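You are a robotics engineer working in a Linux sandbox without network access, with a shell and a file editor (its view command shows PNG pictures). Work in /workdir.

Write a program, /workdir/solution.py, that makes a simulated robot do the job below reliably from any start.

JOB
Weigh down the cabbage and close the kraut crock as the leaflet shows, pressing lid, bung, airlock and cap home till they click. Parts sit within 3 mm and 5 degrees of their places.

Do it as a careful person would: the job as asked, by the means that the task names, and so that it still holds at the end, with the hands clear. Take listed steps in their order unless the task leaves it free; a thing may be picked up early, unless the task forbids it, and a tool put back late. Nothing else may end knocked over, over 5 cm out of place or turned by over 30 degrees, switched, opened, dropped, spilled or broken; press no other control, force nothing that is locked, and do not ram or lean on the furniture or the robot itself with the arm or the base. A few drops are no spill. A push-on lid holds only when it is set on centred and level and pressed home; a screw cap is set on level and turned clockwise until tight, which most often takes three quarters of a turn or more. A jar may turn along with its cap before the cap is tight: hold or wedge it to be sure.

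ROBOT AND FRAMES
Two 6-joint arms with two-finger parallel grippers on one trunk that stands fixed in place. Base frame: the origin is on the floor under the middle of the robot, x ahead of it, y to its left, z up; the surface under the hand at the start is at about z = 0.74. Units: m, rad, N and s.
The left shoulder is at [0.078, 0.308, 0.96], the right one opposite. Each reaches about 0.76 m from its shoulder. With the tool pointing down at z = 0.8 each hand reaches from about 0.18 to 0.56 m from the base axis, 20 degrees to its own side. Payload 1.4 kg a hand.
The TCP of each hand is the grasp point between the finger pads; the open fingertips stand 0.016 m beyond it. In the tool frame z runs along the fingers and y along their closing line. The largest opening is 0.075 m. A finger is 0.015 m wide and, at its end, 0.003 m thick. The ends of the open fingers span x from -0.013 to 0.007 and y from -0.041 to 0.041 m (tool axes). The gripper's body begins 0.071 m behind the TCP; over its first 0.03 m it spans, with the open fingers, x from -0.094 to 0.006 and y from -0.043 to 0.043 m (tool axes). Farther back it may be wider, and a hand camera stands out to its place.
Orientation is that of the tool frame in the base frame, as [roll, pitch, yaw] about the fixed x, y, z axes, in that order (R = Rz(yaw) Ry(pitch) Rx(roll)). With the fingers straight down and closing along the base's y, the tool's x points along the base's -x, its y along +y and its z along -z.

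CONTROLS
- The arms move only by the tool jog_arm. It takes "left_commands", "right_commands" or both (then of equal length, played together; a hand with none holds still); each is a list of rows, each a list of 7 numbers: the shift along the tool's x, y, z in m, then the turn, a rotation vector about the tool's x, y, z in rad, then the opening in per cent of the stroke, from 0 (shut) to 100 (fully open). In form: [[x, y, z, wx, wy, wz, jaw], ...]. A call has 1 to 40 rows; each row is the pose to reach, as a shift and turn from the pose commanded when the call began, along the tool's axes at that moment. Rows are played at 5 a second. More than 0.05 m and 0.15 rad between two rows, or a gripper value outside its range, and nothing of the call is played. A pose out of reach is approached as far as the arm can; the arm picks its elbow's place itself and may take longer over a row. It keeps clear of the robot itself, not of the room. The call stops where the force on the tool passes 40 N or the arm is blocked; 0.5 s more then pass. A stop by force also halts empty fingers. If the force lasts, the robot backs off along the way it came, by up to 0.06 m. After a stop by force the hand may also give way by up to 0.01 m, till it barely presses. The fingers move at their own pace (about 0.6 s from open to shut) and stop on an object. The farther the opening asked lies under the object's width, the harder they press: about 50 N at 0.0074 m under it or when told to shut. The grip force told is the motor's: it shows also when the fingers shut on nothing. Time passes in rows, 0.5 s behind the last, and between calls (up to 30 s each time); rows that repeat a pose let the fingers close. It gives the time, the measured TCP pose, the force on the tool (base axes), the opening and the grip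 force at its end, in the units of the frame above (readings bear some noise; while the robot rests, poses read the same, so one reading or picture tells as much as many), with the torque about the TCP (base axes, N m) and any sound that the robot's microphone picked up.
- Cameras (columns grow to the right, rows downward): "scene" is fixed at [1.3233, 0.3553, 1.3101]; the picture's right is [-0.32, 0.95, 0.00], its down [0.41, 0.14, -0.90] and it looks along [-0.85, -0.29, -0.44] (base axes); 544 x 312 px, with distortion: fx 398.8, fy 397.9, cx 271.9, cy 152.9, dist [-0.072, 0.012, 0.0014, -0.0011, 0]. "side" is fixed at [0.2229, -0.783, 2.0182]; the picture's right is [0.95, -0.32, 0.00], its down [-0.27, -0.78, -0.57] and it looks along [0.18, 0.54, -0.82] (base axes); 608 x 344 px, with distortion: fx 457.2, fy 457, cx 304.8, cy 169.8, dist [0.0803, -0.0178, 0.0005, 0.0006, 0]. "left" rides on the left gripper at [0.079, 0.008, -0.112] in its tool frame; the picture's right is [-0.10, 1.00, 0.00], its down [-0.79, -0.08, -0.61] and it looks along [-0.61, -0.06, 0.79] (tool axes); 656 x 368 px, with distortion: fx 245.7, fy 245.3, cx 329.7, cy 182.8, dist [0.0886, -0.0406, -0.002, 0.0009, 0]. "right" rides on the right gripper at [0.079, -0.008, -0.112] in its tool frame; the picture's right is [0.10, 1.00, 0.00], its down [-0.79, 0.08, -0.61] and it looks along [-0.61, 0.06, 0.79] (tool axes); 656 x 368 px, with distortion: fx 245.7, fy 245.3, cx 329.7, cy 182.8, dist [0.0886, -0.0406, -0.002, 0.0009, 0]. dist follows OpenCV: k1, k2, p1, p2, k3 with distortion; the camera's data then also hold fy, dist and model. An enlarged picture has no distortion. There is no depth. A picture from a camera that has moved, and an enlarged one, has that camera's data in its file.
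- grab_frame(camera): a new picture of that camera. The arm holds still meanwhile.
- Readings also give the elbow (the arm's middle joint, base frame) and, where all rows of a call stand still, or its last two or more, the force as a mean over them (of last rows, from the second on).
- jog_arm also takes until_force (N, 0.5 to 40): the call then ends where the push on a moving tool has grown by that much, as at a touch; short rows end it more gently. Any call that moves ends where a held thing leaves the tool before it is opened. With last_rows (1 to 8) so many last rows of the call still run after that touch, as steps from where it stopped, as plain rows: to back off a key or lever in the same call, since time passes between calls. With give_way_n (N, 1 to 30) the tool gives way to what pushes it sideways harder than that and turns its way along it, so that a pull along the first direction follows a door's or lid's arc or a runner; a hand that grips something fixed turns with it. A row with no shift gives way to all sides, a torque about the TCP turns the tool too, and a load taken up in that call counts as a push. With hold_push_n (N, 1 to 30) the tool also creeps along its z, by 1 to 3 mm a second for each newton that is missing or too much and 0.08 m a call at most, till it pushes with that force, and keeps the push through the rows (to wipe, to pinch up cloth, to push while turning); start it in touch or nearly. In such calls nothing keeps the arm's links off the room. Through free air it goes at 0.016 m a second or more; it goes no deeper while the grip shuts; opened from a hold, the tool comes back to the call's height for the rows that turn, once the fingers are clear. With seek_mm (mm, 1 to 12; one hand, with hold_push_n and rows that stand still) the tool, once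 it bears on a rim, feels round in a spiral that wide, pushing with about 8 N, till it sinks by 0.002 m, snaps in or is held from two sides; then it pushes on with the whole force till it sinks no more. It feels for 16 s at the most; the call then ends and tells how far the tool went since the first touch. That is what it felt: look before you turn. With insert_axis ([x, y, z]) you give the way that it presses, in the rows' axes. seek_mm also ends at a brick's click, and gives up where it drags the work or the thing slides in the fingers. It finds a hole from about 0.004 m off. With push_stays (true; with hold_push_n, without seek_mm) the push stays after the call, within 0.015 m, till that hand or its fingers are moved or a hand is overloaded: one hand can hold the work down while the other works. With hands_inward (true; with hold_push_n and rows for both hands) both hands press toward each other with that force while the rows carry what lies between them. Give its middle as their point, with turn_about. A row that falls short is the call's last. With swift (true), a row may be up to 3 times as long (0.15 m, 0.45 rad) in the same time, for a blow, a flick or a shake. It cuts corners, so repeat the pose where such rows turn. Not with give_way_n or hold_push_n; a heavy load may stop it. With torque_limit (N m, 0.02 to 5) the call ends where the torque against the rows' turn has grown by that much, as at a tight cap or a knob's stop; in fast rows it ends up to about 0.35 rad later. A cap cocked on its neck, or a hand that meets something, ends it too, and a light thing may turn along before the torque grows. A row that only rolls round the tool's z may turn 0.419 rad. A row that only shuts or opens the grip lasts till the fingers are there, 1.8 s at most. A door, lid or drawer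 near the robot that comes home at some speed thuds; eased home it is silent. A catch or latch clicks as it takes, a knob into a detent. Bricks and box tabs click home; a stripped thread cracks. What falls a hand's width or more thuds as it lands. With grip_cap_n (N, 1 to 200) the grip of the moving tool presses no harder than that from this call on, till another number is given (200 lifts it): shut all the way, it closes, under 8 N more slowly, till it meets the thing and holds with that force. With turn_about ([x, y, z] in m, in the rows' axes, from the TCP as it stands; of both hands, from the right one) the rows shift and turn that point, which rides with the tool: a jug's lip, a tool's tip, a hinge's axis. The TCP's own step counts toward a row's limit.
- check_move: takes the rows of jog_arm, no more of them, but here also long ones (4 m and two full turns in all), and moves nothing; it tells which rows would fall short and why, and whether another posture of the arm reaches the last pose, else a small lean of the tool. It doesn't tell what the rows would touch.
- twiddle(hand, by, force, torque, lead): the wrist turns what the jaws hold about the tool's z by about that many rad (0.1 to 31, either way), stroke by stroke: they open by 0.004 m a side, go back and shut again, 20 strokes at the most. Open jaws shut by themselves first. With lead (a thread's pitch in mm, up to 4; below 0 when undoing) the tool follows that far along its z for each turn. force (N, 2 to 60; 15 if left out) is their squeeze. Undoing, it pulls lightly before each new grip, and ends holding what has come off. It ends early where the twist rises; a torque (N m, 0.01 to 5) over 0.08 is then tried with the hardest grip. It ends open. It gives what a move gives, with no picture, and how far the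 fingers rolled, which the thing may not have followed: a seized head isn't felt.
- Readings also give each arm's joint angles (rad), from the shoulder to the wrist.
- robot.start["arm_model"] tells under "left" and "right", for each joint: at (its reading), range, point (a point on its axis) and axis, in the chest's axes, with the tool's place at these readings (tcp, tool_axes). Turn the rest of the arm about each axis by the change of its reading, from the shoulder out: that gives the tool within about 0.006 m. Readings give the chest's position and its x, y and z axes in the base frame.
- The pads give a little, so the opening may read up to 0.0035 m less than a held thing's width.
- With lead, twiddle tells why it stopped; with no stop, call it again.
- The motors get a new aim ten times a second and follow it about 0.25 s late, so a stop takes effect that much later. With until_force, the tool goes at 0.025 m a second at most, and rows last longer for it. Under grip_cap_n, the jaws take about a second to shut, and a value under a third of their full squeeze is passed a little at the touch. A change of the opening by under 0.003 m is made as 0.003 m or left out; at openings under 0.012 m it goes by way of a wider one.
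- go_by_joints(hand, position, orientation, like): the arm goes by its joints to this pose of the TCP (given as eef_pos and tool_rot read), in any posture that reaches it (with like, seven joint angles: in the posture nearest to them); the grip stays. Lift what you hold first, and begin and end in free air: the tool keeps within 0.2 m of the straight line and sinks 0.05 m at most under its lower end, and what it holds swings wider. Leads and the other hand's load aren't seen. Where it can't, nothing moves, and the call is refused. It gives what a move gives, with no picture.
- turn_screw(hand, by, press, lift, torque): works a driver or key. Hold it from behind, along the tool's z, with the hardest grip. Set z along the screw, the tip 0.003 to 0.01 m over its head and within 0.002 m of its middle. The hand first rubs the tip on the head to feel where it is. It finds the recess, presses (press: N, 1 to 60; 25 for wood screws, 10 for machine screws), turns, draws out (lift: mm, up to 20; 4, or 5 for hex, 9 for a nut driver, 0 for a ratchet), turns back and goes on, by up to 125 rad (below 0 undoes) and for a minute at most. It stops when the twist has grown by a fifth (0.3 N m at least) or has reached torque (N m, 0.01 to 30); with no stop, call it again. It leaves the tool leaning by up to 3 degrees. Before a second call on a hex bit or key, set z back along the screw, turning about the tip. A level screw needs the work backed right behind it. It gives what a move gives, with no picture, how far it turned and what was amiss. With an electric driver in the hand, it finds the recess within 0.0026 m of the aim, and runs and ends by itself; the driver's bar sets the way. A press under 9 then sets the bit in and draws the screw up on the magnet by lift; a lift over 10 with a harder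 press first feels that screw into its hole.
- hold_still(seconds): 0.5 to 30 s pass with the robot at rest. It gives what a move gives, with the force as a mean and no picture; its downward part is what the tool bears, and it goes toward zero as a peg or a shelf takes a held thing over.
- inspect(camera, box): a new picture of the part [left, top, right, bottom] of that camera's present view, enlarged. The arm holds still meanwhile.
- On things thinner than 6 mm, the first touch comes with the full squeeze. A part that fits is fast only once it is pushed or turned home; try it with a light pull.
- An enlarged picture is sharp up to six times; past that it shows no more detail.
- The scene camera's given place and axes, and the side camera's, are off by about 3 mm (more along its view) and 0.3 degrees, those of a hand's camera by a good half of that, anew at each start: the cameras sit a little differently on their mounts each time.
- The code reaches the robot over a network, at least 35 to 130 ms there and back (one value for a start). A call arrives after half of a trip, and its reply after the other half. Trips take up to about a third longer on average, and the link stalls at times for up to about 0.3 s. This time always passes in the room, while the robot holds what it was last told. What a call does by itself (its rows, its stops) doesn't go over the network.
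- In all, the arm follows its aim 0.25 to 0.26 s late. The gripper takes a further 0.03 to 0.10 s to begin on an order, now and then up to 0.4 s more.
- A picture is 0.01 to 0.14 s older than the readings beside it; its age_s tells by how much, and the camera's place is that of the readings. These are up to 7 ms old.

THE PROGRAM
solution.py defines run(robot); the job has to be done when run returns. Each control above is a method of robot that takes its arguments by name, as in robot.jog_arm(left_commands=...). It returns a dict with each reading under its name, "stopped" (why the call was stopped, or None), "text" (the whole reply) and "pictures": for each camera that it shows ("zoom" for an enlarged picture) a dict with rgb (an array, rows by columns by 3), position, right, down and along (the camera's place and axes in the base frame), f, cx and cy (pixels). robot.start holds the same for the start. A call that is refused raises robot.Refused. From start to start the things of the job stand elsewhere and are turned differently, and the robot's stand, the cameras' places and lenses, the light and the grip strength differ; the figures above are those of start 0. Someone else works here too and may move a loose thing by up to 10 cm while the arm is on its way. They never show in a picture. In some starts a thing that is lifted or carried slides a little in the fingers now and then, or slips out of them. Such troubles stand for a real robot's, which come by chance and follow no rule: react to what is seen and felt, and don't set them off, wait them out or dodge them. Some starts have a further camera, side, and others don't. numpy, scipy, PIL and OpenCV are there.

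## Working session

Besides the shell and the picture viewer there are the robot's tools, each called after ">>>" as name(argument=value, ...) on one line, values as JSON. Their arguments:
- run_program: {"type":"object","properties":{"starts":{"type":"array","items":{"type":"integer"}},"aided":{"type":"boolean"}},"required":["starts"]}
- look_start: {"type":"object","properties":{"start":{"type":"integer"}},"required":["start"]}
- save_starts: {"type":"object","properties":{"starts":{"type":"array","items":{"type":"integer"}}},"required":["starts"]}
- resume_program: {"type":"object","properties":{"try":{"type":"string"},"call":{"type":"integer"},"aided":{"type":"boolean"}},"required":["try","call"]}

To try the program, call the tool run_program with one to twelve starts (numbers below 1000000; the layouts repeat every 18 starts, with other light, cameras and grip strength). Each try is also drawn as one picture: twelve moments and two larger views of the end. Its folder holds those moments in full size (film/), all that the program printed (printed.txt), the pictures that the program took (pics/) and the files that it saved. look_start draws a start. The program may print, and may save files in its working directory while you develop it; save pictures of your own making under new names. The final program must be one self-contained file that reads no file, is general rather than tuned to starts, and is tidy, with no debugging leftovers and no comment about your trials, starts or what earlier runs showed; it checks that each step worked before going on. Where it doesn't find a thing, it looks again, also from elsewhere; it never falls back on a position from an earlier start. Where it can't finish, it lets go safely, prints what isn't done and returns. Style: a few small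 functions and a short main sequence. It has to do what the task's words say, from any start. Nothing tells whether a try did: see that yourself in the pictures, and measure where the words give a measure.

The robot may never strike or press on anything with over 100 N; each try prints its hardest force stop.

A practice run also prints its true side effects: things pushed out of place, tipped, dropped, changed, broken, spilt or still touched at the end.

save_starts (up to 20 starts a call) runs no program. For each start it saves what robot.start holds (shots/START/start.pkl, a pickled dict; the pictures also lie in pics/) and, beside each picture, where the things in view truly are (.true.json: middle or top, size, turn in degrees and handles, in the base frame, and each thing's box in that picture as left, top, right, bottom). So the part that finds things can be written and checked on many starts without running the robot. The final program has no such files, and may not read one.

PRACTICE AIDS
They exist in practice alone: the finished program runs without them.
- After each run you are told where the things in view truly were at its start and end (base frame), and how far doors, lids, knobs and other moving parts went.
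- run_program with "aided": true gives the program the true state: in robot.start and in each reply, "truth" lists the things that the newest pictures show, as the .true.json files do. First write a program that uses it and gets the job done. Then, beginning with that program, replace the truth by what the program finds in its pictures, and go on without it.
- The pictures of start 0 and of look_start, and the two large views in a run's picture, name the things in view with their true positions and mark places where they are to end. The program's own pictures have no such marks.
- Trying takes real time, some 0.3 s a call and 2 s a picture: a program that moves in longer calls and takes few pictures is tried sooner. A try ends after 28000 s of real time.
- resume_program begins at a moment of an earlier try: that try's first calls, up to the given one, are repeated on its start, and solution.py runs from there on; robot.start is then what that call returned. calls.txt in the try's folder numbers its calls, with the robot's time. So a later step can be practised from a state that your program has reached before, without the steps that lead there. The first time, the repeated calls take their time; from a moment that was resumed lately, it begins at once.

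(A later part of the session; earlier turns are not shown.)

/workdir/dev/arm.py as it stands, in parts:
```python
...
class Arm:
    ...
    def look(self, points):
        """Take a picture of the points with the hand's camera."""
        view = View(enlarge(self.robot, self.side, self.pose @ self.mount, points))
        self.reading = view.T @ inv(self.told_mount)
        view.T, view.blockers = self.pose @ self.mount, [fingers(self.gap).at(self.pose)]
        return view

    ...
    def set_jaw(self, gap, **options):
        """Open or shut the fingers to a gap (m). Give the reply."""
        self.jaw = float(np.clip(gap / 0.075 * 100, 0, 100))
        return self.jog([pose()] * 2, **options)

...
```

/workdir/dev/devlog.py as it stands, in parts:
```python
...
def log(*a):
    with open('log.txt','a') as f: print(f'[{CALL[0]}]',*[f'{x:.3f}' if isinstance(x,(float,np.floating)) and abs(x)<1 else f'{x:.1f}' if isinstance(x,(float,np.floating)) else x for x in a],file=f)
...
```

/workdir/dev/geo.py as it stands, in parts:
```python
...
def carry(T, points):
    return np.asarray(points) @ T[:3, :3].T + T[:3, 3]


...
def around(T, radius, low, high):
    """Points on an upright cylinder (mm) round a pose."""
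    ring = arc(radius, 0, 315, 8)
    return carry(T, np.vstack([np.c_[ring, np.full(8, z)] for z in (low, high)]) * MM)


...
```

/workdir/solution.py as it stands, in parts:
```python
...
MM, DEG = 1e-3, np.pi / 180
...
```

```bash
cd /workdir && cat dev/kin.py dev/arm.py dev/calib.py dev/plan.py
```

```text
from geo import *


# ---------------------------------------------------------------- the arm's geometry

UPPER_ARM, FOREARM, ELBOW_BEND, WRIST = 0.264, 0.25225, 0.2402, 0.074
TOOL = np.array([0.044, 0.0, 0.1663])
LOW, HIGH = np.array([[-2.5, -1.53, 0.035, -1.535, -1.535, -2.05], [2.5, 2.05, 3.05, 1.535, 1.535, 2.05]])
COMPLIANCE = np.array([0.004, 0.004, 0.0057, 0.095, 0.095, 0.095])      # rad for each N m
BODY = (prism((box(-94, 8, -45, 45), -95), (box(-94, 8, -45, 45), -55))
        + prism((box(-95, -10, -35, 35), -250), (box(-95, -10, -35, 35), -95))
        + prism((box(0, 112, -22, 22), -125), (box(0, 92, -22, 22), -100)))


def forward(base, q):
    """The tool's pose for the joint angles: swing, shoulder, elbow, wrist pitch, wrist yaw, roll."""
    elbow = spin(2, q[0], base) @ spin(1, q[1], (0.02, 0, 0)) @ spin(1, q[2] - ELBOW_BEND, (0, 0, UPPER_ARM))
    wrist = elbow @ spin(1, q[3] + ELBOW_BEND, (0, 0, FOREARM)) @ spin(0, q[4], (0, 0, WRIST))
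    return wrist @ spin(2, q[5]) @ pose(TOOL)


def inverse(base, T):
    """The joint angles for a pose of the tool, and their smallest margin (rad, below 0 out of reach)."""
    wrist = carry(T, -TOOL) - base
    swing = bearing(wrist)
    R = (spin(2, -swing) @ T)[:3, :3]
    pitch = np.arctan2(R[0, 2], R[2, 2]) % (2 * np.pi)
    out, up = norm(wrist[:2]) - 0.02 - WRIST * np.sin(pitch), wrist[2] - WRIST * np.cos(pitch)
    cosine = (out ** 2 + up ** 2 - UPPER_ARM ** 2 - FOREARM ** 2) / (2 * UPPER_ARM * FOREARM)
    bend = np.arccos(np.clip(cosine, -1, 1))
    shoulder = np.arctan2(out, up) - np.arctan2(FOREARM * np.sin(bend), UPPER_ARM + FOREARM * np.cos(bend))
    q = np.array([swing, shoulder, bend + ELBOW_BEND, pitch - shoulder - bend - ELBOW_BEND,
                  -np.arcsin(R[1, 2]), np.arctan2(R[1, 0], R[1, 1])])
    return q, min(*(q - LOW), *(HIGH - q), 1 - cosine if cosine > 1 else bend / 3)


def loaded(base, T, force):
    """The pose to command so that the soft joints press straight down with the force (N) at T."""
    q = inverse(base, T)[0]
    levers = np.array([forward(base, q + 1e-4 * axis)[2, 3] - T[2, 3] for axis in np.eye(6)]) / 1e-4
    return forward(base, q - force * levers * COMPLIANCE)


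def aimed(heading, tilt, position=(0, 0, 0)):
    """The tool with its closing line level, pointing down and by the tilt toward the heading."""
    return spin(2, heading, position) @ spin(1, np.pi - tilt)


@lru_cache(maxsize=8)
def hand_points(gap):
    start, end = (fingers(gap) + BODY).edges[:, :2].transpose(1, 0, 2)
    return np.linspace(start, end, 10).reshape(-1, 3)
from kin import *
from find import *


# ---------------------------------------------------------------- an arm with its camera

class Trouble(Exception):
    """A step didn't work."""


def enlarge(robot, camera, T, points):
    """Take a picture of that part of a camera's view which holds the points. T is the camera's pose."""
    whole = robot.start['pictures'][camera]
    size = np.array(whole['rgb'].shape[1::-1])
    local = carry(inv(T), points)
    pixels = np.clip(whole['f'] * local[:, :2] / local[:, 2:].clip(0.01) + (whole['cx'], whole['cy']), 0, size)
    half = np.clip(max((np.ptp(pixels, axis=0) + 16) / size), 1 / 6, 1) * size / 2
    middle = np.clip((pixels.min(0) + pixels.max(0)) / 2, half, size - half)
    frame = [int(x) for x in (*(middle - half), *(middle + half))]
    return robot.inspect(camera=camera, box=frame)['pictures']['zoom']


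class Arm:
    """Moves and looks in true poses. The readings differ from them by errors that the arm learns."""

    def __init__(self, robot, side, kit):
        self.robot, self.side, self.kit = robot, side, kit
        self.base = np.add(robot.start['chest position'], [*robot.start['arm_model'][side]['point'][0][:2], 0])
        self.errors = np.zeros(9)                  # of the six joints and of the base's place
        self.jaw, self.load, self.grip, self.clicked = 100, None, None, False
        self.note(robot.start)
        self.aim = self.reading
        self.told_mount = self.mount = inv(self.reading) @ View(robot.start['pictures'][side]).T

    def note(self, reply):
        turn = Rotation.from_euler('xyz', reply[self.side + '_tool_rot']).as_matrix()
        self.reading, self.gap = pose(reply[self.side + '_eef_pos'], turn), reply[self.side + '_finger_gap']
        self.clicked |= any(sound in reply.get('heard', '') for sound in ('snap', 'click'))
        return reply

    def corrected(self, reading, errors):
        return forward(self.base + errors[6:], inverse(self.base, reading)[0] + errors[:6])

    @property
    def pose(self):
        return self.corrected(self.reading, self.errors)

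    @property
    def held(self):
        return self.pose @ inv(self.grip)

    def holds(self):
        return bool(self.load) and self.gap > 0.6 * self.load.width * MM

    def joints(self, T):
        return inverse(self.base + self.errors[6:], T)[0] - self.errors[:6]

    def margin(self, T):
        q, margin = inverse(self.base + self.errors[6:], T)
        return min(margin, inverse(self.base, forward(self.base, q - self.errors[:6]))[1])

    def within_reach(self, T):
        """The pose, drawn toward the shoulder and bent at the joints as far as it takes to reach it."""
        for by in np.arange(0, 0.2, 0.005):
            q = self.joints(pose(toward(bearing(self.base - T[:3, 3]), by)) @ T)
            if q[2] > ELBOW_BEND + 0.2:
                break
        return self.corrected(forward(self.base, q.clip(LOW + 0.06, HIGH - 0.06)), self.errors)

    def clearance(self, T):
        points = hand_points(self.gap)
        if self.load:
            points = np.vstack([points, carry(inv(self.grip), self.load.shape.edges[::3, 0])])
        return clearance(carry(T, points), self.others(self.load))

    def others(self, part):
        return [other for other in self.kit if other.pose is not None and other is not part]

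    def jog(self, shifts, **options):
        rows = [[*S[:3, 3].tolist(), *turn_of(S).tolist(), self.jaw] for S in shifts]
        return self.note(self.robot.jog_arm(**{self.side + '_commands': rows}, **options))

    def follow(self, path, step=0.035, onward=False):
        """Move through the poses, by at most a step a row. Onward from the last aim, no lag is made up for."""
        way = [self.aim if onward else self.reading]
        for T in path:
            way += between(way[-1], forward(self.base, self.joints(T)), step, 0.13)
        start, way, self.aim = way[0], way[1:] + way[-1:], way[-1]
        for first in range(0, len(way), 36):
            rows = between(start, way[first], 0.045, 0.14) + way[first + 1:first + 36]
            reply = self.jog([inv(start) @ T for T in rows[:40]])
            start = self.reading
            if reply['stopped'] or norm((self.reading - rows[-1])[:3, 3]) > 0.04:
                raise Trouble(f"the {self.side} arm {reply['stopped'] or 'fell short'}")

    def settle(self, goal, within=1.2):
        """Go to a pose, and correct by the readings till the soft joints leave the tool within so many mm of it."""
        self.follow([goal], step=0.01)
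        for _ in range(5):
            miss = (self.pose - goal)[:3, 3]
            if norm(miss * (1, 1, 0.7)) < within * MM:
                break
            self.follow([pose(0.3 * miss) @ goal])
        log(' settle', _, (self.pose - goal)[:3, 3] / MM)

    def press(self, most):
        """Press straight down, harder and harder till it clicks or the force (N) is reached, and ease off."""
        start = aim = self.aim
        for force in (*np.arange(5, most + 1, 3), 0):
            if self.clicked and force:
                continue
            new = loaded(self.base, start, force)
            reply = self.jog([inv(aim) @ T for T in between(aim, new, 0.015, 0.08) + [new] * 2])
            aim = self.reading if reply['stopped'] else new
            log(' press', force, reply[self.side + '_contact_force'], (self.reading - start)[:3, 3] / MM, turn_of(self.reading @ inv(start)) / DEG, self.gap / MM, reply.get('heard', ''), reply['stopped'] or '')
            if reply['stopped']:
                break

    def travel(self, goal):
        """Go up, across and down to the goal, high enough to pass over everything."""
        start = self.pose
        for height in np.arange(min(start[2, 3], goal[2, 3]), 1.2, 0.02):
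            up, down = ([self.within_reach(raised(T, max(height - T[2, 3], 0) * k / 3)) for k in (1, 2, 3)]
                        for T in (start, goal))
            first, last = self.joints(up[-1]), self.joints(down[-1])
            across = [self.corrected(forward(self.base, q), self.errors)
                      for q in np.linspace(first, last, int(abs(last - first).max() / 0.1) + 2)]
            if min(map(self.clearance, across)) > 0.025:
                break
        path = [T for T, U in zip(up + across + down[::-1], [start] + up + across + down[::-1]) if norm(T - U) > MM]
        self.follow(path + [goal])

    def face(self, point, heading, dip, distance):
        """Bring the camera to look at the point past the fingers, as near to the given way as can be. Tell if it went."""
        def cost(option):
            return abs(option[0]) + abs(option[1]) + 0.7 * abs(option[2]) + 250 * option[3]
        options = product(range(-75, 76, 15), (0, -10, -20, 10), (0, -15, 15, -30, 30), (0, 0.04, 0.08, 0.14, 0.22))
        for turn, steeper, aside, farther in sorted(options, key=cost):
            down = dip + steeper * DEG
            eye = point - (distance + farther) * (toward(heading + turn * DEG, np.cos(down)) - np.sin(down) * UP)
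            T = aimed(heading + (turn + aside) * DEG, 69 * DEG - down, eye) @ pose(-self.mount[:3, 3])
            if T[2, 3] > TABLE + 0.11 and self.margin(T) > 0.15 and self.clearance(T) > 0.055:
                self.travel(T)
                return True
        return False

    def look(self, points):
        """Take a picture of the points with the hand's camera."""
        view = View(enlarge(self.robot, self.side, self.pose @ self.mount, points))
        self.reading = view.T @ inv(self.told_mount)
        view.T, view.blockers = self.pose @ self.mount, [fingers(self.gap).at(self.pose)]
        return view

    def park(self):
        """Draw the hand back to its own side."""
        crock = self.kit[0].pose
        outward = (0 if crock is None else self.bearing_to(crock[:3, 3])) + np.sign(self.base[1]) * 70 * DEG
        rest = aimed(outward, 10 * DEG, self.base + toward(outward, 0.28) + 0.07 * UP)
        if apart(self.pose, rest) > 0.02:
            self.travel(rest)
        self.jaw = 0 if self.load else 100

    def set_jaw(self, gap, **options):
        """Open or shut the fingers to a gap (m). Give the reply."""
        self.jaw = float(np.clip(gap / 0.075 * 100, 0, 100))
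        return self.jog([pose()] * 2, **options)

    def bearing_to(self, point):
        return bearing(point - self.base)
from arm import *


# ---------------------------------------------------------------- getting to know the room

def spot_crock(look, kit, middle, reach):
    """Search for the crock, with its lid if that is on, by a camera's look. Give its pose and a view, or None."""
    crock, lid = kit[0], kit[4]
    if lid.fitted:
        crock = replace(crock, shape=crock.shape + lid.shape.at(pose(lid.seat * MM * UP)))
    for T, rated in search(crock, look(around(pose(middle), reach / MM + 200, 0, 500)), middle, reach):
        if rated > 0.45:
            view = look(around(T, 110, -20, 180))
            T, quality = measure(crock.shape, upright(T), view, spread(30, 8, 0.5), 0.02)
            log('spot', T[:3, 3] / MM, rated, quality, off_colour(crock, T, view))
            if rating(crock, T, quality, view) > 0.5:
                view.T = raised(view.T, TABLE - T[2, 3])
                return pose([*T[:2, 3], TABLE]), view
    return None


def find_crock(arms):
    """Find the crock with a fixed camera, if need be with the arms drawn aside. Give its pose and a view."""
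    robot = arms[0].robot
    cameras = {name: View(picture).T for name, picture in robot.start['pictures'].items()}
    for _ in range(2):
        for name in (name for name in ('scene', 'side') if name in cameras):
            found = spot_crock(lambda points: View(enlarge(robot, name, cameras[name], points)),
                               arms[0].kit, np.array([0.45, 0, TABLE]), 0.54)
            if found:
                return found
        for arm in arms:
            arm.park()
    raise Trouble('the crock was not found')


def move_stack(kit, shift):
    for part in kit:
        if part.pose is not None and (part.fitted or not on_table(part.pose)):
            part.pose = pose(shift) @ part.pose


def track_crock(arms):
    """See with a hand's camera where the crock stands now."""
    kit, foot = arms[0].kit, arms[0].kit[0].pose[:3, 3].copy()
    for arm in sorted(arms, key=lambda arm: norm(arm.base - foot)):
        arm.face(foot + 0.1 * UP, arm.bearing_to(foot), 40 * DEG, 0.4)
        found = spot_crock(arm.look, kit, foot, 0.12)
        arm.park()
        if found:
            log('crock shift', (found[0][:3, 3] - foot) / MM)
            return move_stack(kit, (found[0][:3, 3] - foot) * (apart(found[0], kit[0].pose) > 0.012))
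    raise Trouble('the crock was not found')


def find_fingers(arm):
    """Learn where the camera sits, from where it sees the open fingers."""
    view = arm.look(carry(arm.pose, fingers(arm.gap).edges[:, 0].clip((-0.03, -1, -0.02), 1)))
    view.T, view.blockers = arm.mount, []
    T, quality = measure(fingers(arm.gap), pose(), view, spread(3, 3, 0.1), 0.006)
    log('fingers', arm.side, T[:3, 3] / MM, quality)
    if quality > 0.25:
        arm.mount = inv(T) @ arm.mount


def learn_errors(arm, sightings, crock):
    """Fit the arm's errors to pairs of a reading and the crock's pose as seen from the tool. Give the usual misfit."""
    def misfit(errors):
        seen = [inv(crock.pose) @ arm.corrected(reading, errors) @ T for reading, T in sightings]
        gaps = [np.r_[(carry(T, 0.14 * UP) - 0.14 * UP) / MM, T[:2, 2] / (0.3 * DEG)] for T in seen]
        return np.r_[np.ravel(gaps), errors / np.repeat([0.02, 0.1, 0.03], 3)]
    fit = least_squares(misfit, arm.errors, loss='soft_l1', x_scale=0.01)
    arm.errors = fit.x
    log(' misfits', abs(fit.fun[:-9]).reshape(-1, 5).max(1)) if len(sightings) == 7 else 0  #dev
    return np.median(abs(fit.fun[:-9]).reshape(-1, 5).max(1))


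def calibrate(arm, crock):
    """Look at the crock from several sides and learn the arm's errors. Give the views."""
    middle, outward = carry(crock.pose, 0.11 * UP), np.sign(arm.base[1])
    sightings, views, misfit = [], [], np.inf
    for turn, dip, distance in ((0, 45, 0.35), (0, 25, 0.3), (-30, 30, 0.3), (-75, 15, 0.3), (-35, 60, 0.3),
                                (10, 60, 0.3), (35, 35, 0.3)):
        if not arm.face(middle, arm.bearing_to(middle) + outward * turn * DEG, dip * DEG, distance):
            continue
        doubt = 60 if not sightings else 30 if len(sightings) < 4 else 15
        view = arm.look(around(crock.pose, 76 + doubt, -doubt, 160 + doubt))
        rolls = [view.T @ spin(2, roll * DEG) @ inv(view.T) for roll in ((0,) if sightings else (0, -5, 5))]
        T, quality = max((measure(crock.shape, roll @ crock.pose, view, spread(doubt, doubt, doubt / 10), doubt * MM)
                          for roll in rolls), key=lambda fit: fit[1])
        if quality < 0.65: log('crock', arm.side, (T - crock.pose)[:3, 3] / MM, T[:2, 2] / DEG, quality)  #dev
        show(view, crock.shape.at(T))
        if quality > 0.45:
            sightings.append((arm.reading, inv(arm.pose) @ T))
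            views.append(view)
            misfit = learn_errors(arm, sightings, crock)
    log('errors', arm.errors[:6] / DEG, arm.errors[6:] / MM, len(sightings), misfit)
    if len(sightings) < 3 or misfit > 4:
        raise Trouble(f'the {arm.side} arm did not see the crock well')
    for view, (reading, seen) in zip(views, sightings):
        hand = arm.corrected(reading, arm.errors)
        view.T = pose(carry(crock.pose, 0.07 * UP) - carry(hand @ seen, 0.07 * UP)) @ hand @ arm.mount
        view.blockers = [fingers(arm.gap).at(view.T @ inv(arm.mount))]
    return views


def label_yaw(crock, views):
    """Find the pale label on the crock's wall. Give the yaw of a line that runs along it."""
    angles = np.arange(360) * DEG
    outward = np.array([toward(angle) for angle in angles])
    wall = crock.pose[:3, 3] + 0.076 * outward
    paleness, weight = np.zeros(360), np.full(360, 1e-6)
    for view in views:
        rows = wall + np.array([56, 58, 77, 79, 40, 45, 90, 95])[:, None, None] * MM * UP
        green = np.log(sample(view.smooth, view.project(rows))[..., 1])
        facing = np.sum(outward * unit(view.T[:3, 3] - rows[2]), 1)
        seen = view.shows(rows[[0, -1]]).all(0) * np.clip(facing - 0.1, 0, 1) ** 2
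        paleness += seen * np.clip((green[:4].mean(0) - green[4:].mean(0)) / 0.4, 0, 1)
        weight += seen
    evidence = (paleness - 0.5 * weight) / (weight + 0.02)
    score = sum(np.roll(evidence, shift) for shift in range(-35, 36))
    log('label', np.argmax(score) + 90, score.max())
    import pickle; pickle.dump((crock.pose, [dict(T=v.T, f=v.f, centre=v.centre, blockers=[], info={}, jpg=cv2.imencode('.jpg', v.rgb)[1]) for v in views]), open('label.pkl', 'wb'))  #dev
    return angles[np.argmax(score)] + np.pi / 2


def handle_of(part, T):
    return pose(carry(T, (0, part.handle * MM, 0)))


def assign(sightings):
    """Give each part its best sighting that doesn't stand where another part does."""
    placed = []
    for _, T, part in sorted(sightings, key=lambda sighting: -sighting[0]):
        if part not in placed and all(
                min(apart(T, other.pose), apart(handle_of(part, T), handle_of(other, other.pose)))
                > 0.8 * max(part.radius, other.radius) * MM for other in placed):
            part.pose = upright(T)
            placed.append(part)


def survey(arms, missing):
    """Look over the table on both sides of the crock, and again from elsewhere, till the parts are found."""
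    kit, crock = arms[0].kit, arms[0].kit[0].pose[:3, 3]
    sightings = [(1, part.pose, part) for part in kit if part.pose is not None and part not in missing and not part.fitted]
    for part in missing:
        part.pose = None
    for turn, dip, ahead in ((0, 50, -0.03), (30, 40, 0), (-25, 55, -0.1), (0, 45, 0.08)):
        for side in (1, -1):
            point = crock + carry(spin(2, bearing(crock)), (ahead, side * 0.28, TRAY - TABLE))
            arm = min(arms, key=lambda arm: norm(arm.base - point))
            arm.face(point, arm.bearing_to(point) + side * turn * DEG, dip * DEG, 0.35)
            view = arm.look(around(pose(point), 230, 0, 80))
            fits = {part.name: part for part in missing}
            fits = {name: search(part, view, point, 0.24) for name, part in fits.items()}
            sightings += [(rated, T, part) for part in missing for T, rated in fits[part.name] if rated > 0.45]
        assign(sightings)
        show(view, *[part.solid for part in kit if part.pose is not None])
        if all(part.pose is not None for part in missing):
            log('survey', *[part.pose[:3, 3] / MM for part in missing])
            return
    raise Trouble('not found: ' + ', '.join(part.name for part in missing if part.pose is None))
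from arm import *


# ---------------------------------------------------------------- planning

@dataclass
class Hold:
    """A way for an arm to hold a part that stands at a place."""
    arm: Arm
    place: np.ndarray
    grip: np.ndarray      # the tool's pose in the part's frame
    width: float
    cost: float


def grip_on(part, tilt, turn):
    """The tool's pose in the part's frame, with the part's handle between the pads."""
    height = part.tips * MM + 0.016 * np.cos(tilt) + 0.007 * np.sin(tilt)
    return aimed(turn, tilt, (0, part.handle * MM, height) - toward(turn, 0.002 + 0.004 * np.sin(tilt)))


def holds(arm, part, places, rise):
    """The best hold at one of the places for each kind of grip. The hand has to be able to rise from it."""
    best = {}
    for place, tilt, turn in product(places, range(0, 71, 5), range(0, 360, 90) if part.handle else range(-90, 91, 10)):
        if not part.handle:
            place = spin(2, arm.bearing_to(place[:3, 3]) + turn * DEG, place[:3, 3])
        kind = tilt, turn if part.handle else 0
        grip, width = grip_on(part, *np.multiply(kind, DEG)), 0.04 if kind[1] % 180 else part.width * MM
        tool = place @ grip
        margin = min(arm.margin(tool), arm.margin(raised(tool, rise)))
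        if margin > 0.08:
            others = arm.others(part) + [replace(part, pose=place)]
            room = clearance(carry(tool, hand_points(width + 0.006)), others, min(place[2, 3], TRAY))
            hides_socket = place[2, 3] > TABLE + 0.14 and tilt < 40
            cost = (tilt / 60 + abs(arm.joints(tool)[4]) + 0.2 / (margin - 0.05) + 0.004 / max(room, 0.5 * MM)
                    + (width > part.width * MM) + 2.5 * hides_socket)
            if room > 0 and cost < getattr(best.get(kind), 'cost', np.inf):
                best[kind] = Hold(arm, place, grip, width, cost)
    return best


def cheapest(takes, puts):
    """The best pair of holds with the same grip, and its cost."""
    return min(((takes[k].cost + puts[k].cost, takes[k], puts[k]) for k in takes if k in puts),
               key=lambda move: move[0], default=(np.inf, None, None))


def plan(arms, part, goals):
    """Give the holds for taking the part and for putting it at a goal, or else on the table for a new grip."""
    takes = [holds(arm, part, [part.pose], 0.05) for arm in arms]
    puts = [holds(arm, part, goals, (part.mouth - part.seat - part.fall + 6) * MM) for arm in arms]
    moves = list(map(cheapest, takes, puts))
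    if min(move[0] for move in moves) > 8 and part.name != 'cup':
        crock = arms[0].kit[0].pose[:3, 3]
        for yaw in np.arange(0, 360, 20 if part.handle else 360) * DEG:
            spot = spin(2, yaw, crock - toward(bearing(crock), 0.2)) @ pose((0, -part.handle * MM, 0))
            rests = [holds(arm, part, [spot], 0.05) for arm in arms]
            onward = min(move[0] for move in map(cheapest, rests, puts))
            moves += [(cost + onward, take, put) for cost, take, put in map(cheapest, takes, rests)]
    cost, take, put = min(moves, key=lambda move: move[0])
    if cost == np.inf:
        raise Trouble(f'no arm can bring the {part.name} to its place')
    log('plan', part.name, take.arm.side, lean(take.grip @ spin(0, np.pi)) / DEG, take.width, cost, put.place[:3, 3] / MM)
    return take, put
```

```bash
cd /workdir && cat dev/job.py dev/devlog.py tmp/brief.py; ls runs | tail -30
```

```text
from calib import *
from plan import *


# ---------------------------------------------------------------- taking

def squeezed(arm, part):
    """The part's shape, narrowed if the fingers squash it."""
    scale = min((arm.gap + 1.5 * MM) / (part.width * MM), 1) if arm.load and part.radius < 30 else 1
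    return part.shape.at(np.diag([1, scale, 1, 1]))


def sight(arm, part, guess, doubt, reach):
    """Measure a part's pose with the hand's camera. Give the pose and the view."""
    view = arm.look(around(guess, part.radius + reach / MM, -reach / MM, part.top + reach / MM))
    view.blockers += [other.solid for other in arm.others(part)]
    T, quality = measure(squeezed(arm, part), guess, view, doubt, reach)
    show(view, squeezed(arm, part).at(T), name=part.name, T=T, hand=arm.pose, gap=arm.gap)
    log('sight', part.name, (T - guess)[:3, 3] / MM, turn_of(T @ inv(guess)) / DEG, quality, off_colour(part, T, view))
    if rating(part, T, quality, view) < 0.35:
        raise Trouble(f'the {part.name} is not where it should be')
    return T, view


def pick_up(part, hold):
    """Look at the part closely, grip it and lift it."""
    arm, views = hold.arm, []
    part.pose = hold.place
    arm.jaw = min(100, (hold.width + 0.024) / 0.075 * 100)
    rise = (part.top - part.tips + 12) * MM
    for back in (0.07, 0):
        above = raised(part.pose @ hold.grip, rise) @ pose((0, 0, -back))
        arm.travel(above) if back else arm.follow([above])
        T, view = sight(arm, part, part.pose, spread(8, 2, 0.5, 5), 0.012)
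        views.append(view)
        T, _ = refine(part.shape, T, views, part.pose, spread(8, 2, 0.5, 5))
        part.pose = upright(T) if part.handle else pose(T[:3, 3], part.pose[:3, :3])
    arm.follow([raised(part.pose @ hold.grip, rise)])
    arm.settle(part.pose @ hold.grip)
    reply = arm.set_jaw(0, grip_cap_n=45 if part.radius > 30 else 28)
    log('grip', part.name, arm.gap / MM, reply[arm.side + '_finger_force'], (arm.pose - part.pose @ hold.grip)[:3, 3] / MM)
    if not 0.7 * hold.width < arm.gap < hold.width + 0.003:
        raise Trouble(f'the {part.name} was not gripped')
    arm.load, arm.grip = part, inv(part.pose) @ arm.pose
    if on_table(part.pose):
        part.origin = part.pose
    arm.follow([raised(arm.pose, 0.05)], step=0.015)
    arm.grip = inv(sight(arm, part, arm.held, spread(2, 2, 3), 0.006)[0]) @ arm.pose


def lower(arm, place):
    """Lower the held part toward the place in short stages, till something bears it up. Give the height left."""
    lag = 0
    for height in np.arange((arm.held - place)[2, 3] - 0.003, 0.001, -0.004):
        arm.follow([raised(place, height) @ arm.grip], step=0.01, onward=lag > 0.0015)
        lag = (arm.held - place)[2, 3] - height
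        log(' lower', height / MM, (arm.held - raised(place, height))[:3, 3] / MM)
        if lag > 0.0045:
            break
    return (arm.held - place)[2, 3]


def let_go(arm):
    """Open the fingers and draw them off the part."""
    part = arm.load
    part.pose = raised(upright(arm.held), -part.fall * MM * (not on_table(arm.held)))
    arm.set_jaw(arm.gap + 0.009)
    arm.load = None
    if part.pose[2, 3] < TABLE + 0.14:
        arm.follow([arm.within_reach(raised(arm.pose, 0.06))], step=0.015)
    else:
        arm.follow([raised(arm.pose, 0.004), raised(arm.pose, 0.01) @ pose((0, 0, -0.06))], step=0.015)


def set_aside(arm, place):
    """Stand the held part on a place on the table."""
    arm.travel(raised(place, 0.03) @ arm.grip)
    lower(arm, raised(place, -0.006))
    arm.follow([arm.pose], onward=True)
    let_go(arm)


# ---------------------------------------------------------------- fitting

def relate(cameras, part, guess):
    """Measure the part against its socket in each camera's picture. Give the part's pose.

    The crock and all that is in it are moved to where the first camera sees the socket."""
    arm, crock, views = cameras[0], cameras[0].kit[0], []
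    level = (guess - crock.pose)[2, 3]
    socket, corners = part.socket.at(pose(-level * UP)), part.socket.edges[:, 0] / MM
    corners = corners[(norm(corners[:, :2], axis=1) < part.radius + 25) & (corners[:, 2] > part.mouth - 75)]
    for camera in cameras:
        view = camera.look(np.vstack([around(guess, part.radius + 10, -5, part.top + 5), carry(crock.pose, corners * MM)]))
        if camera is not arm:
            view.blockers += [(fingers(arm.gap) + BODY).at(arm.pose)]
        past, expected = copy(view), raised(crock.pose, level)
        past.blockers = view.blockers + [part.shape.at(guess)]
        found, quality = measure(socket, expected, past, spread(8, 3, 1), 0.015)
        show(view, socket.at(found))
        log(' socket', camera.side, (found - expected)[:3, 3] / MM, turn_of(found @ inv(expected)) / DEG, quality)
        if quality < 0.3:
            continue
        if camera is arm:
            move_stack(arm.kit, (found - expected)[:3, 3])
            guess = guess if arm.load else part.pose
        else:
            view.T = pose((expected - found)[:3, 3]) @ view.T
        view.blockers += [other.solid for other in arm.kit if other.fitted]
        views.append(view)
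    if not views:
        raise Trouble('the crock is not where it was')
    T, _ = measure(squeezed(arm, part), guess, views[0], spread(3, 3, 3), 0.006)
    T, quality = refine(squeezed(arm, part), T, views, guess, spread(3, 3, 3))
    for view in views: show(view, squeezed(arm, part).at(T), name=part.name, T=T, hand=arm.pose, gap=arm.gap, crock=crock.pose)  #dev
    log(' part', (T - guess)[:3, 3] / MM, turn_of(T @ inv(guess)) / DEG, quality)
    behind_wall = arm.load and level < 0.14
    if quality < 0.3 and not behind_wall:
        raise Trouble(f'the {part.name} is not where it should be')
    return T if quality >= 0.3 else guess


def align(cameras, part, goal, within):
    """Bring the held part to within so many mm of the goal, which is given in the crock's frame."""
    arm, crock = cameras[0], cameras[0].kit[0]
    for step in range(10):
        arm.grip = inv(relate(cameras, part, arm.held)) @ arm.pose
        miss = inv(crock.pose @ goal) @ arm.held
        log(' miss', miss[:3, 3] / MM, turn_of(miss) / DEG)
        shift, turn = miss[:3, 3] / MM * (1, 1, 0.5), turn_of(miss) / DEG * (1, 1, bool(part.handle))
        if max(norm(shift) / within, norm(turn)) < 1 + 0.3 * max(step - 4, 0):
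            return
        aim = crock.pose @ goal @ arm.grip
        if arm.margin(aim) < 0 or clearance(carry(aim, hand_points(arm.gap)), arm.others(part)) < -0.002:
            raise Trouble(f'the {part.name} has shifted in the fingers')
        arm.settle(aim, within)
    raise Trouble(f'the {part.name} could not be lined up')


def lay_in(arm, part, goal):
    """Lower the plate or a stone into the crock. A stone keeps toward the wall till it is beside the other."""
    crock, aside = arm.kit[0], goal @ pose((0, 1.2 * MM * bool(part.handle), 0))
    align([arm], part, raised(aside, 0.056), 1.6)
    for height, target in ((0.023, aside), (0.002, goal)):
        if lower(arm, raised(crock.pose @ aside, height)) > 0.008:
            raise Trouble(f'the {part.name} caught on something')
        align([arm], part, raised(target, height), 1.2 if height > 0.01 else 1.0)


def plug_in(cameras, part, goal):
    """Line the held part up over its socket, lower it, and press it home if it has to click."""
    arm, crock = cameras[0], cameras[0].kit[0]
    depth = (part.mouth - part.seat - part.fall) * MM
    for attempt in range(4):
        align(cameras, part, raised(goal, depth + 0.004), 1.0)
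        checkpoint('aligned ' + part.name)
        place, arm.clicked = crock.pose @ goal, False
        left = lower(arm, place)
        if part.clicks and left < depth - 0.002:
            arm.follow([place @ arm.grip], onward=True)
            log(' seat', (arm.held - place)[:3, 3] / MM)
            arm.press(32 + 3 * min(attempt, 1))
            if arm.clicked:
                return
        elif not part.clicks and left < 0.01:
            return align(cameras, part, raised(goal, 0.002), 1.0)
        arm.follow([raised(place, depth + 0.011) @ arm.grip], step=0.01)
    raise Trouble(f'the {part.name} did not go home')


def sits_right(cameras, part, place):
    """Tell whether a loose part is seen at its place, which is given in the crock's frame."""
    arm, crock = cameras[0], cameras[0].kit[0]
    if not part.fall:
        point = carry(crock.pose, 0.13 * UP)
        arm.face(point, arm.bearing_to(point), 65 * DEG, 0.22)
    part.pose = relate(cameras, part, part.pose)
    miss = inv(crock.pose @ place) @ part.pose
    log('placed', part.name, miss[:3, 3] / MM, turn_of(miss) / DEG)
    shift, turn = miss[:3, 3] / MM * (1, 1, 0.5), turn_of(miss) / DEG * (1, 1, bool(part.handle))
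    return norm(shift) < (3 if part.fall else 2.2) and norm(turn) < 3.5


def places_for(kit, part):
    """The poses at which the part may be let go. The stones' straight edges run along the crock's label."""
    place = raised(kit[0].pose, (part.seat + part.fall) * MM)
    places = [place, place @ spin(2, np.pi)] if part.handle else [place]
    taken = [other.pose for other in kit if other.fitted and other.handle and part.handle]
    return [T for T in places if all(T[:3, 0] @ other[:3, 0] < 0 for other in taken)]


def fit(arm, other, part, goal):
    """Put the held part in, let go of it, and see that it is right. Above the crock, the other hand watches."""
    crock, place, cameras = arm.kit[0], raised(goal, -part.fall * MM), [arm]
    arm.travel(raised(crock.pose @ place, (part.mouth - part.seat + 8) * MM) @ arm.grip)
    if part.seat < 150:
        lay_in(arm, part, goal)
    else:
        point = carry(crock.pose, part.mouth * MM * UP)
        if other.face(point, arm.bearing_to(point) - np.sign(other.base[1]) * 85 * DEG, 25 * DEG, 0.28):
            cameras.append(other)
        plug_in(cameras, part, goal)
    let_go(arm)
    if part.clicks or sits_right(cameras, part, place):
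        part.pose, part.fitted = crock.pose @ place, True
        checkpoint('fitted ' + part.name)


def withdraw(arm, keep=False):
    """Put back what the hand still holds, unless it is to keep it, and take it clear."""
    if not arm.holds():
        arm.load = None
        arm.set_jaw(arm.gap + 0.012)
    if arm.clearance(arm.pose) < 0.03:
        arm.follow([arm.within_reach(raised(arm.pose, 0.04))], step=0.015)
    if arm.load and not keep:
        set_aside(arm, arm.load.origin)
    arm.park()


def recover(arms, part):
    """Draw back, and find the crock and the loose parts anew. The cup can't stand by itself, so it stays held."""
    checkpoint('recovering')
    for arm in sorted(arms, key=Arm.holds):
        withdraw(arm, keep=part.name == 'cup')
    track_crock(arms)
    if not any(arm.load for arm in arms):
        survey(arms, [part for part in arms[0].kit if part.pose is None or not part.fitted and on_table(part.pose)])


def install(arms, part):
    """Bring a part to its place, by way of the table if it needs a new grip. After a mishap, try again."""
    kit, mishap = arms[0].kit, False
    for _ in range(8):
        try:
            if mishap:
                recover(arms, part)
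            mishap = False
            if not any(arm.load for arm in arms):
                take, put = plan(arms, part, places_for(kit, part))
                arm, other = sorted(arms, key=lambda arm: arm is not take.arm)
                goal = inv(kit[0].pose) @ put.place
                other.park()
                pick_up(part, take)
                checkpoint('holding ' + part.name)
            if on_table(put.place):
                set_aside(arm, put.place)
            else:
                fit(arm, other, part, goal)
        except Trouble as trouble:
            print(f'Looking again, as {trouble}.')
            log('TROUBLE', trouble)
            mishap = True
        if part.fitted:
            return
    raise Trouble(f'the {part.name} would not go to its place')


# ---------------------------------------------------------------- the job

def get_bearings(arms):
    """Find the crock, learn the arms' errors on it, and find its label and the parts."""
    kit, crock = arms[0].kit, arms[0].kit[0]
    crock.pose, view = find_crock(arms)
    views = [view]
    for arm in arms:
        arm.errors = np.zeros(9)
        find_fingers(arm)
    for arm, other in (arms, arms[::-1]):
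        other.park()
        views += calibrate(arm, crock)
    arms[1].park()
    crock.pose = crock.pose @ spin(2, label_yaw(crock, views))
    survey(arms, kit[1:])
    checkpoint('surveyed')


def run(robot):
    kit = make_kit()
    arms = [Arm(robot, side, kit) for side in ('left', 'right')]
    watch(arms)
    try:
        try:
            get_bearings(arms)
        except Trouble as trouble:
            print(f'Looking again, as {trouble}.')
            get_bearings(arms)
        for part in kit[1:]:
            install(arms, part)
        print('The crock is weighed down and closed.')
    except (Trouble, robot.Refused) as trouble:
        print(f'Stopped, as {trouble}. Not fitted:', ', '.join(part.name for part in kit if not part.fitted))
    for arm in sorted(arms, key=Arm.holds):
        try:
            withdraw(arm)
        except (Trouble, robot.Refused) as trouble:
            print(f'The {arm.side} hand is not clear, as {trouble}.')
import sys, builtins, time, pickle
sys.path.insert(0,'/workdir/tmp')
import numpy as np, cv2
np.set_printoptions(precision=1,suppress=True,linewidth=220)
N=[0]; CALL=[0]; SHOW=[True]
def log(*a):
    with open('log.txt','a') as f: print(f'[{CALL[0]}]',*[f'{x:.3f}' if isinstance(x,(float,np.floating)) and abs(x)<1 else f'{x:.1f}' if isinstance(x,(float,np.floating)) else x for x in a],file=f)
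def show(view,*shapes,**info):
    if not SHOW[0]: return
    geo=sys.modules.get('geo') or builtins.GEO
    N[0]+=1
    im=view.rgb.copy()
    for sh in shapes:
        P,D,W=geo.contour(sh,view,260)
        for (u,v),w in zip(view.project(P),W): cv2.circle(im,(int(u*8),int(v*8)),9,(255,0,255) if w>=1 else (0,255,255),-1,cv2.LINE_AA,3)
    with open('views.pkl','ab') as fh: pickle.dump(dict(call=CALL[0],n=N[0],T=view.T,f=view.f,centre=view.centre,jpg=cv2.imencode('.jpg',view.rgb,[cv2.IMWRITE_JPEG_QUALITY,97])[1],info=info),fh)
    cv2.imwrite(f'v{getattr(view,"call",CALL[0]):03d}_{N[0]:03d}.jpg',im[...,::-1],[cv2.IMWRITE_JPEG_QUALITY,88])
builtins.log, builtins.show = log, show
class Counted:
    def __init__(self,robot,first=0): self.r=robot; self.start=robot.start; self.Refused=robot.Refused; CALL[0]=first
    def __getattr__(self,k):
        f=getattr(self.r,k)
        def g(**kw):
            CALL[0]+=1
            o=f(**kw)
            if isinstance(o,dict) and 'truth' in o and o['truth']: builtins.TRUTH=o['truth']
            if k not in('inspect','grab_frame','check_move'):
                with open('replies.txt','a') as fh: print(f'[{CALL[0]}]',k,{a:(b if 'commands' not in a else len(b)) for a,b in kw.items()},'\n',o['text'],file=fh)
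                with open('moves.pkl','ab') as fh: pickle.dump((CALL[0],k,kw,{a:b for a,b in o.items() if a not in('pictures','truth')}),fh)
            return o
        return g

ARMS=[]
def watch(arms): ARMS[:]=arms
builtins.watch=watch
def checkpoint(name):
    arms=ARMS
    state=dict(call=CALL[0],kit=[(p.pose,p.fitted,p.origin) for p in arms[0].kit],arms=[{k:(v if k!='load' else (arms[0].kit.index(v) if v else None)) for k,v in a.__dict__.items() if k not in('robot','kit')} for a in arms])
    pickle.dump(state,open(f'cp_{CALL[0]}.pkl','wb')); log('checkpoint',name)
def restore(robot,kit,Arm,path,first):
    state=pickle.load(open(path,'rb')); CALL[0]=state['call']; arms=[]
    for p,(T,f,o) in zip(kit,state['kit']): p.pose,p.fitted,p.origin=T,f,o
    for d in state['arms']:
        a=Arm.__new__(Arm); a.__dict__.update(d); a.robot,a.kit=robot,kit; a.load=None if d['load'] is None else kit[d['load']]; arms.append(a)
    robot.start=first; watch(arms)
    for a in arms: a.clicked=False
    return arms
builtins.checkpoint=checkpoint
import sys,re,glob
for d in sys.argv[1:]:
    print('==',d)
    for l in open(d+'/log.txt'):
        if not re.search(r'\]\s+(lower|settle|checkpoint)',l): print(l.rstrip()[:190])
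    print(open(d+'/printed.txt').read()[-1500:])
022_start43
022_start50
023_start37
023_start38
023_start39
023_start40
024_start38
025_start41
025_start42
025_start44
025_start45
025_start56
025_start58
026_start46
026_start47
026_start48
026_start49
026_start51
026_start52
026_start53
026_start54
026_start60
026_start61
026_start68
027_start55
027_start57
027_start59
027_start65
027_start76
027_start79
```

```bash
cd /workdir && cp -r dev dev_bak4 && python3 - <<'E'
import re
def sub(f,a,b):
    s=open(f).read(); assert s.count(a)==1,(f,a,s.count(a)); open(f,'w').write(s.replace(a,b))
sub('dev/calib.py','range(-35, 36)','range(-33, 34)')
sub('dev/job.py',"""    reply = arm.set_jaw(0, grip_cap_n=45 if part.radius > 30 else 28)
    log('grip', part.name, arm.gap / MM, reply[arm.side + '_finger_force'], (arm.pose""","""    arm.set_jaw(0, grip_cap_n=45 if part.radius > 30 else 28)
    log('grip', part.name, arm.gap / MM, (arm.pose""")
sub('dev/arm.py','''gap (m). Give the reply."""
        self.jaw = float(np.clip(gap / 0.075 * 100, 0, 100))
        return self.jog''','''gap (m)."""
        self.jaw = float(np.clip(gap / 0.075 * 100, 0, 100))
        self.jog''')
E
python3 build.py final && awk 'length>120{print FILENAME": "FNR": "length}' solution.py; python3 -m pyflakes solution.py 2>&1 | head; python3 build.py dev
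```

```text
1115 lines
solution.py: 590: 122
solution.py: 760: 123
solution.py: 926: 123
python3.13: No module named pyflakes
1157 lines
```

```bash
cd /workdir && python3 - <<'E'
def sub(f,a,b):
    s=open(f).read(); assert s.count(a)==1,(f,a,s.count(a)); open(f,'w').write(s.replace(a,b))
sub('dev/arm.py','"""Bring the camera to look at the point past the fingers, as near to the given way as can be. Tell if it went."""','"""Bring the camera to look at the point, as near to the given way as can be. Tell if it went."""')
sub('dev/calib.py',"""    sightings = [(1, part.pose, part) for part in kit if part.pose is not None and part not in missing and not part.fitted]
    for part in missing:
        part.pose = None
""","""    for part in missing:
        part.pose = None
    sightings = [(1, part.pose, part) for part in kit if part.pose is not None and not part.fitted]
""")
sub('dev/job.py',"""    for camera in cameras:
        view = camera.look(np.vstack([around(guess, part.radius + 10, -5, part.top + 5), carry(crock.pose, corners * MM)]))
""","""    for camera in cameras:
        outline = around(guess, part.radius + 10, -5, part.top + 5)
        view = camera.look(np.vstack([outline, carry(crock.pose, corners * MM)]))
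""")
E
python3 build.py dev
```

```text
1158 lines
```

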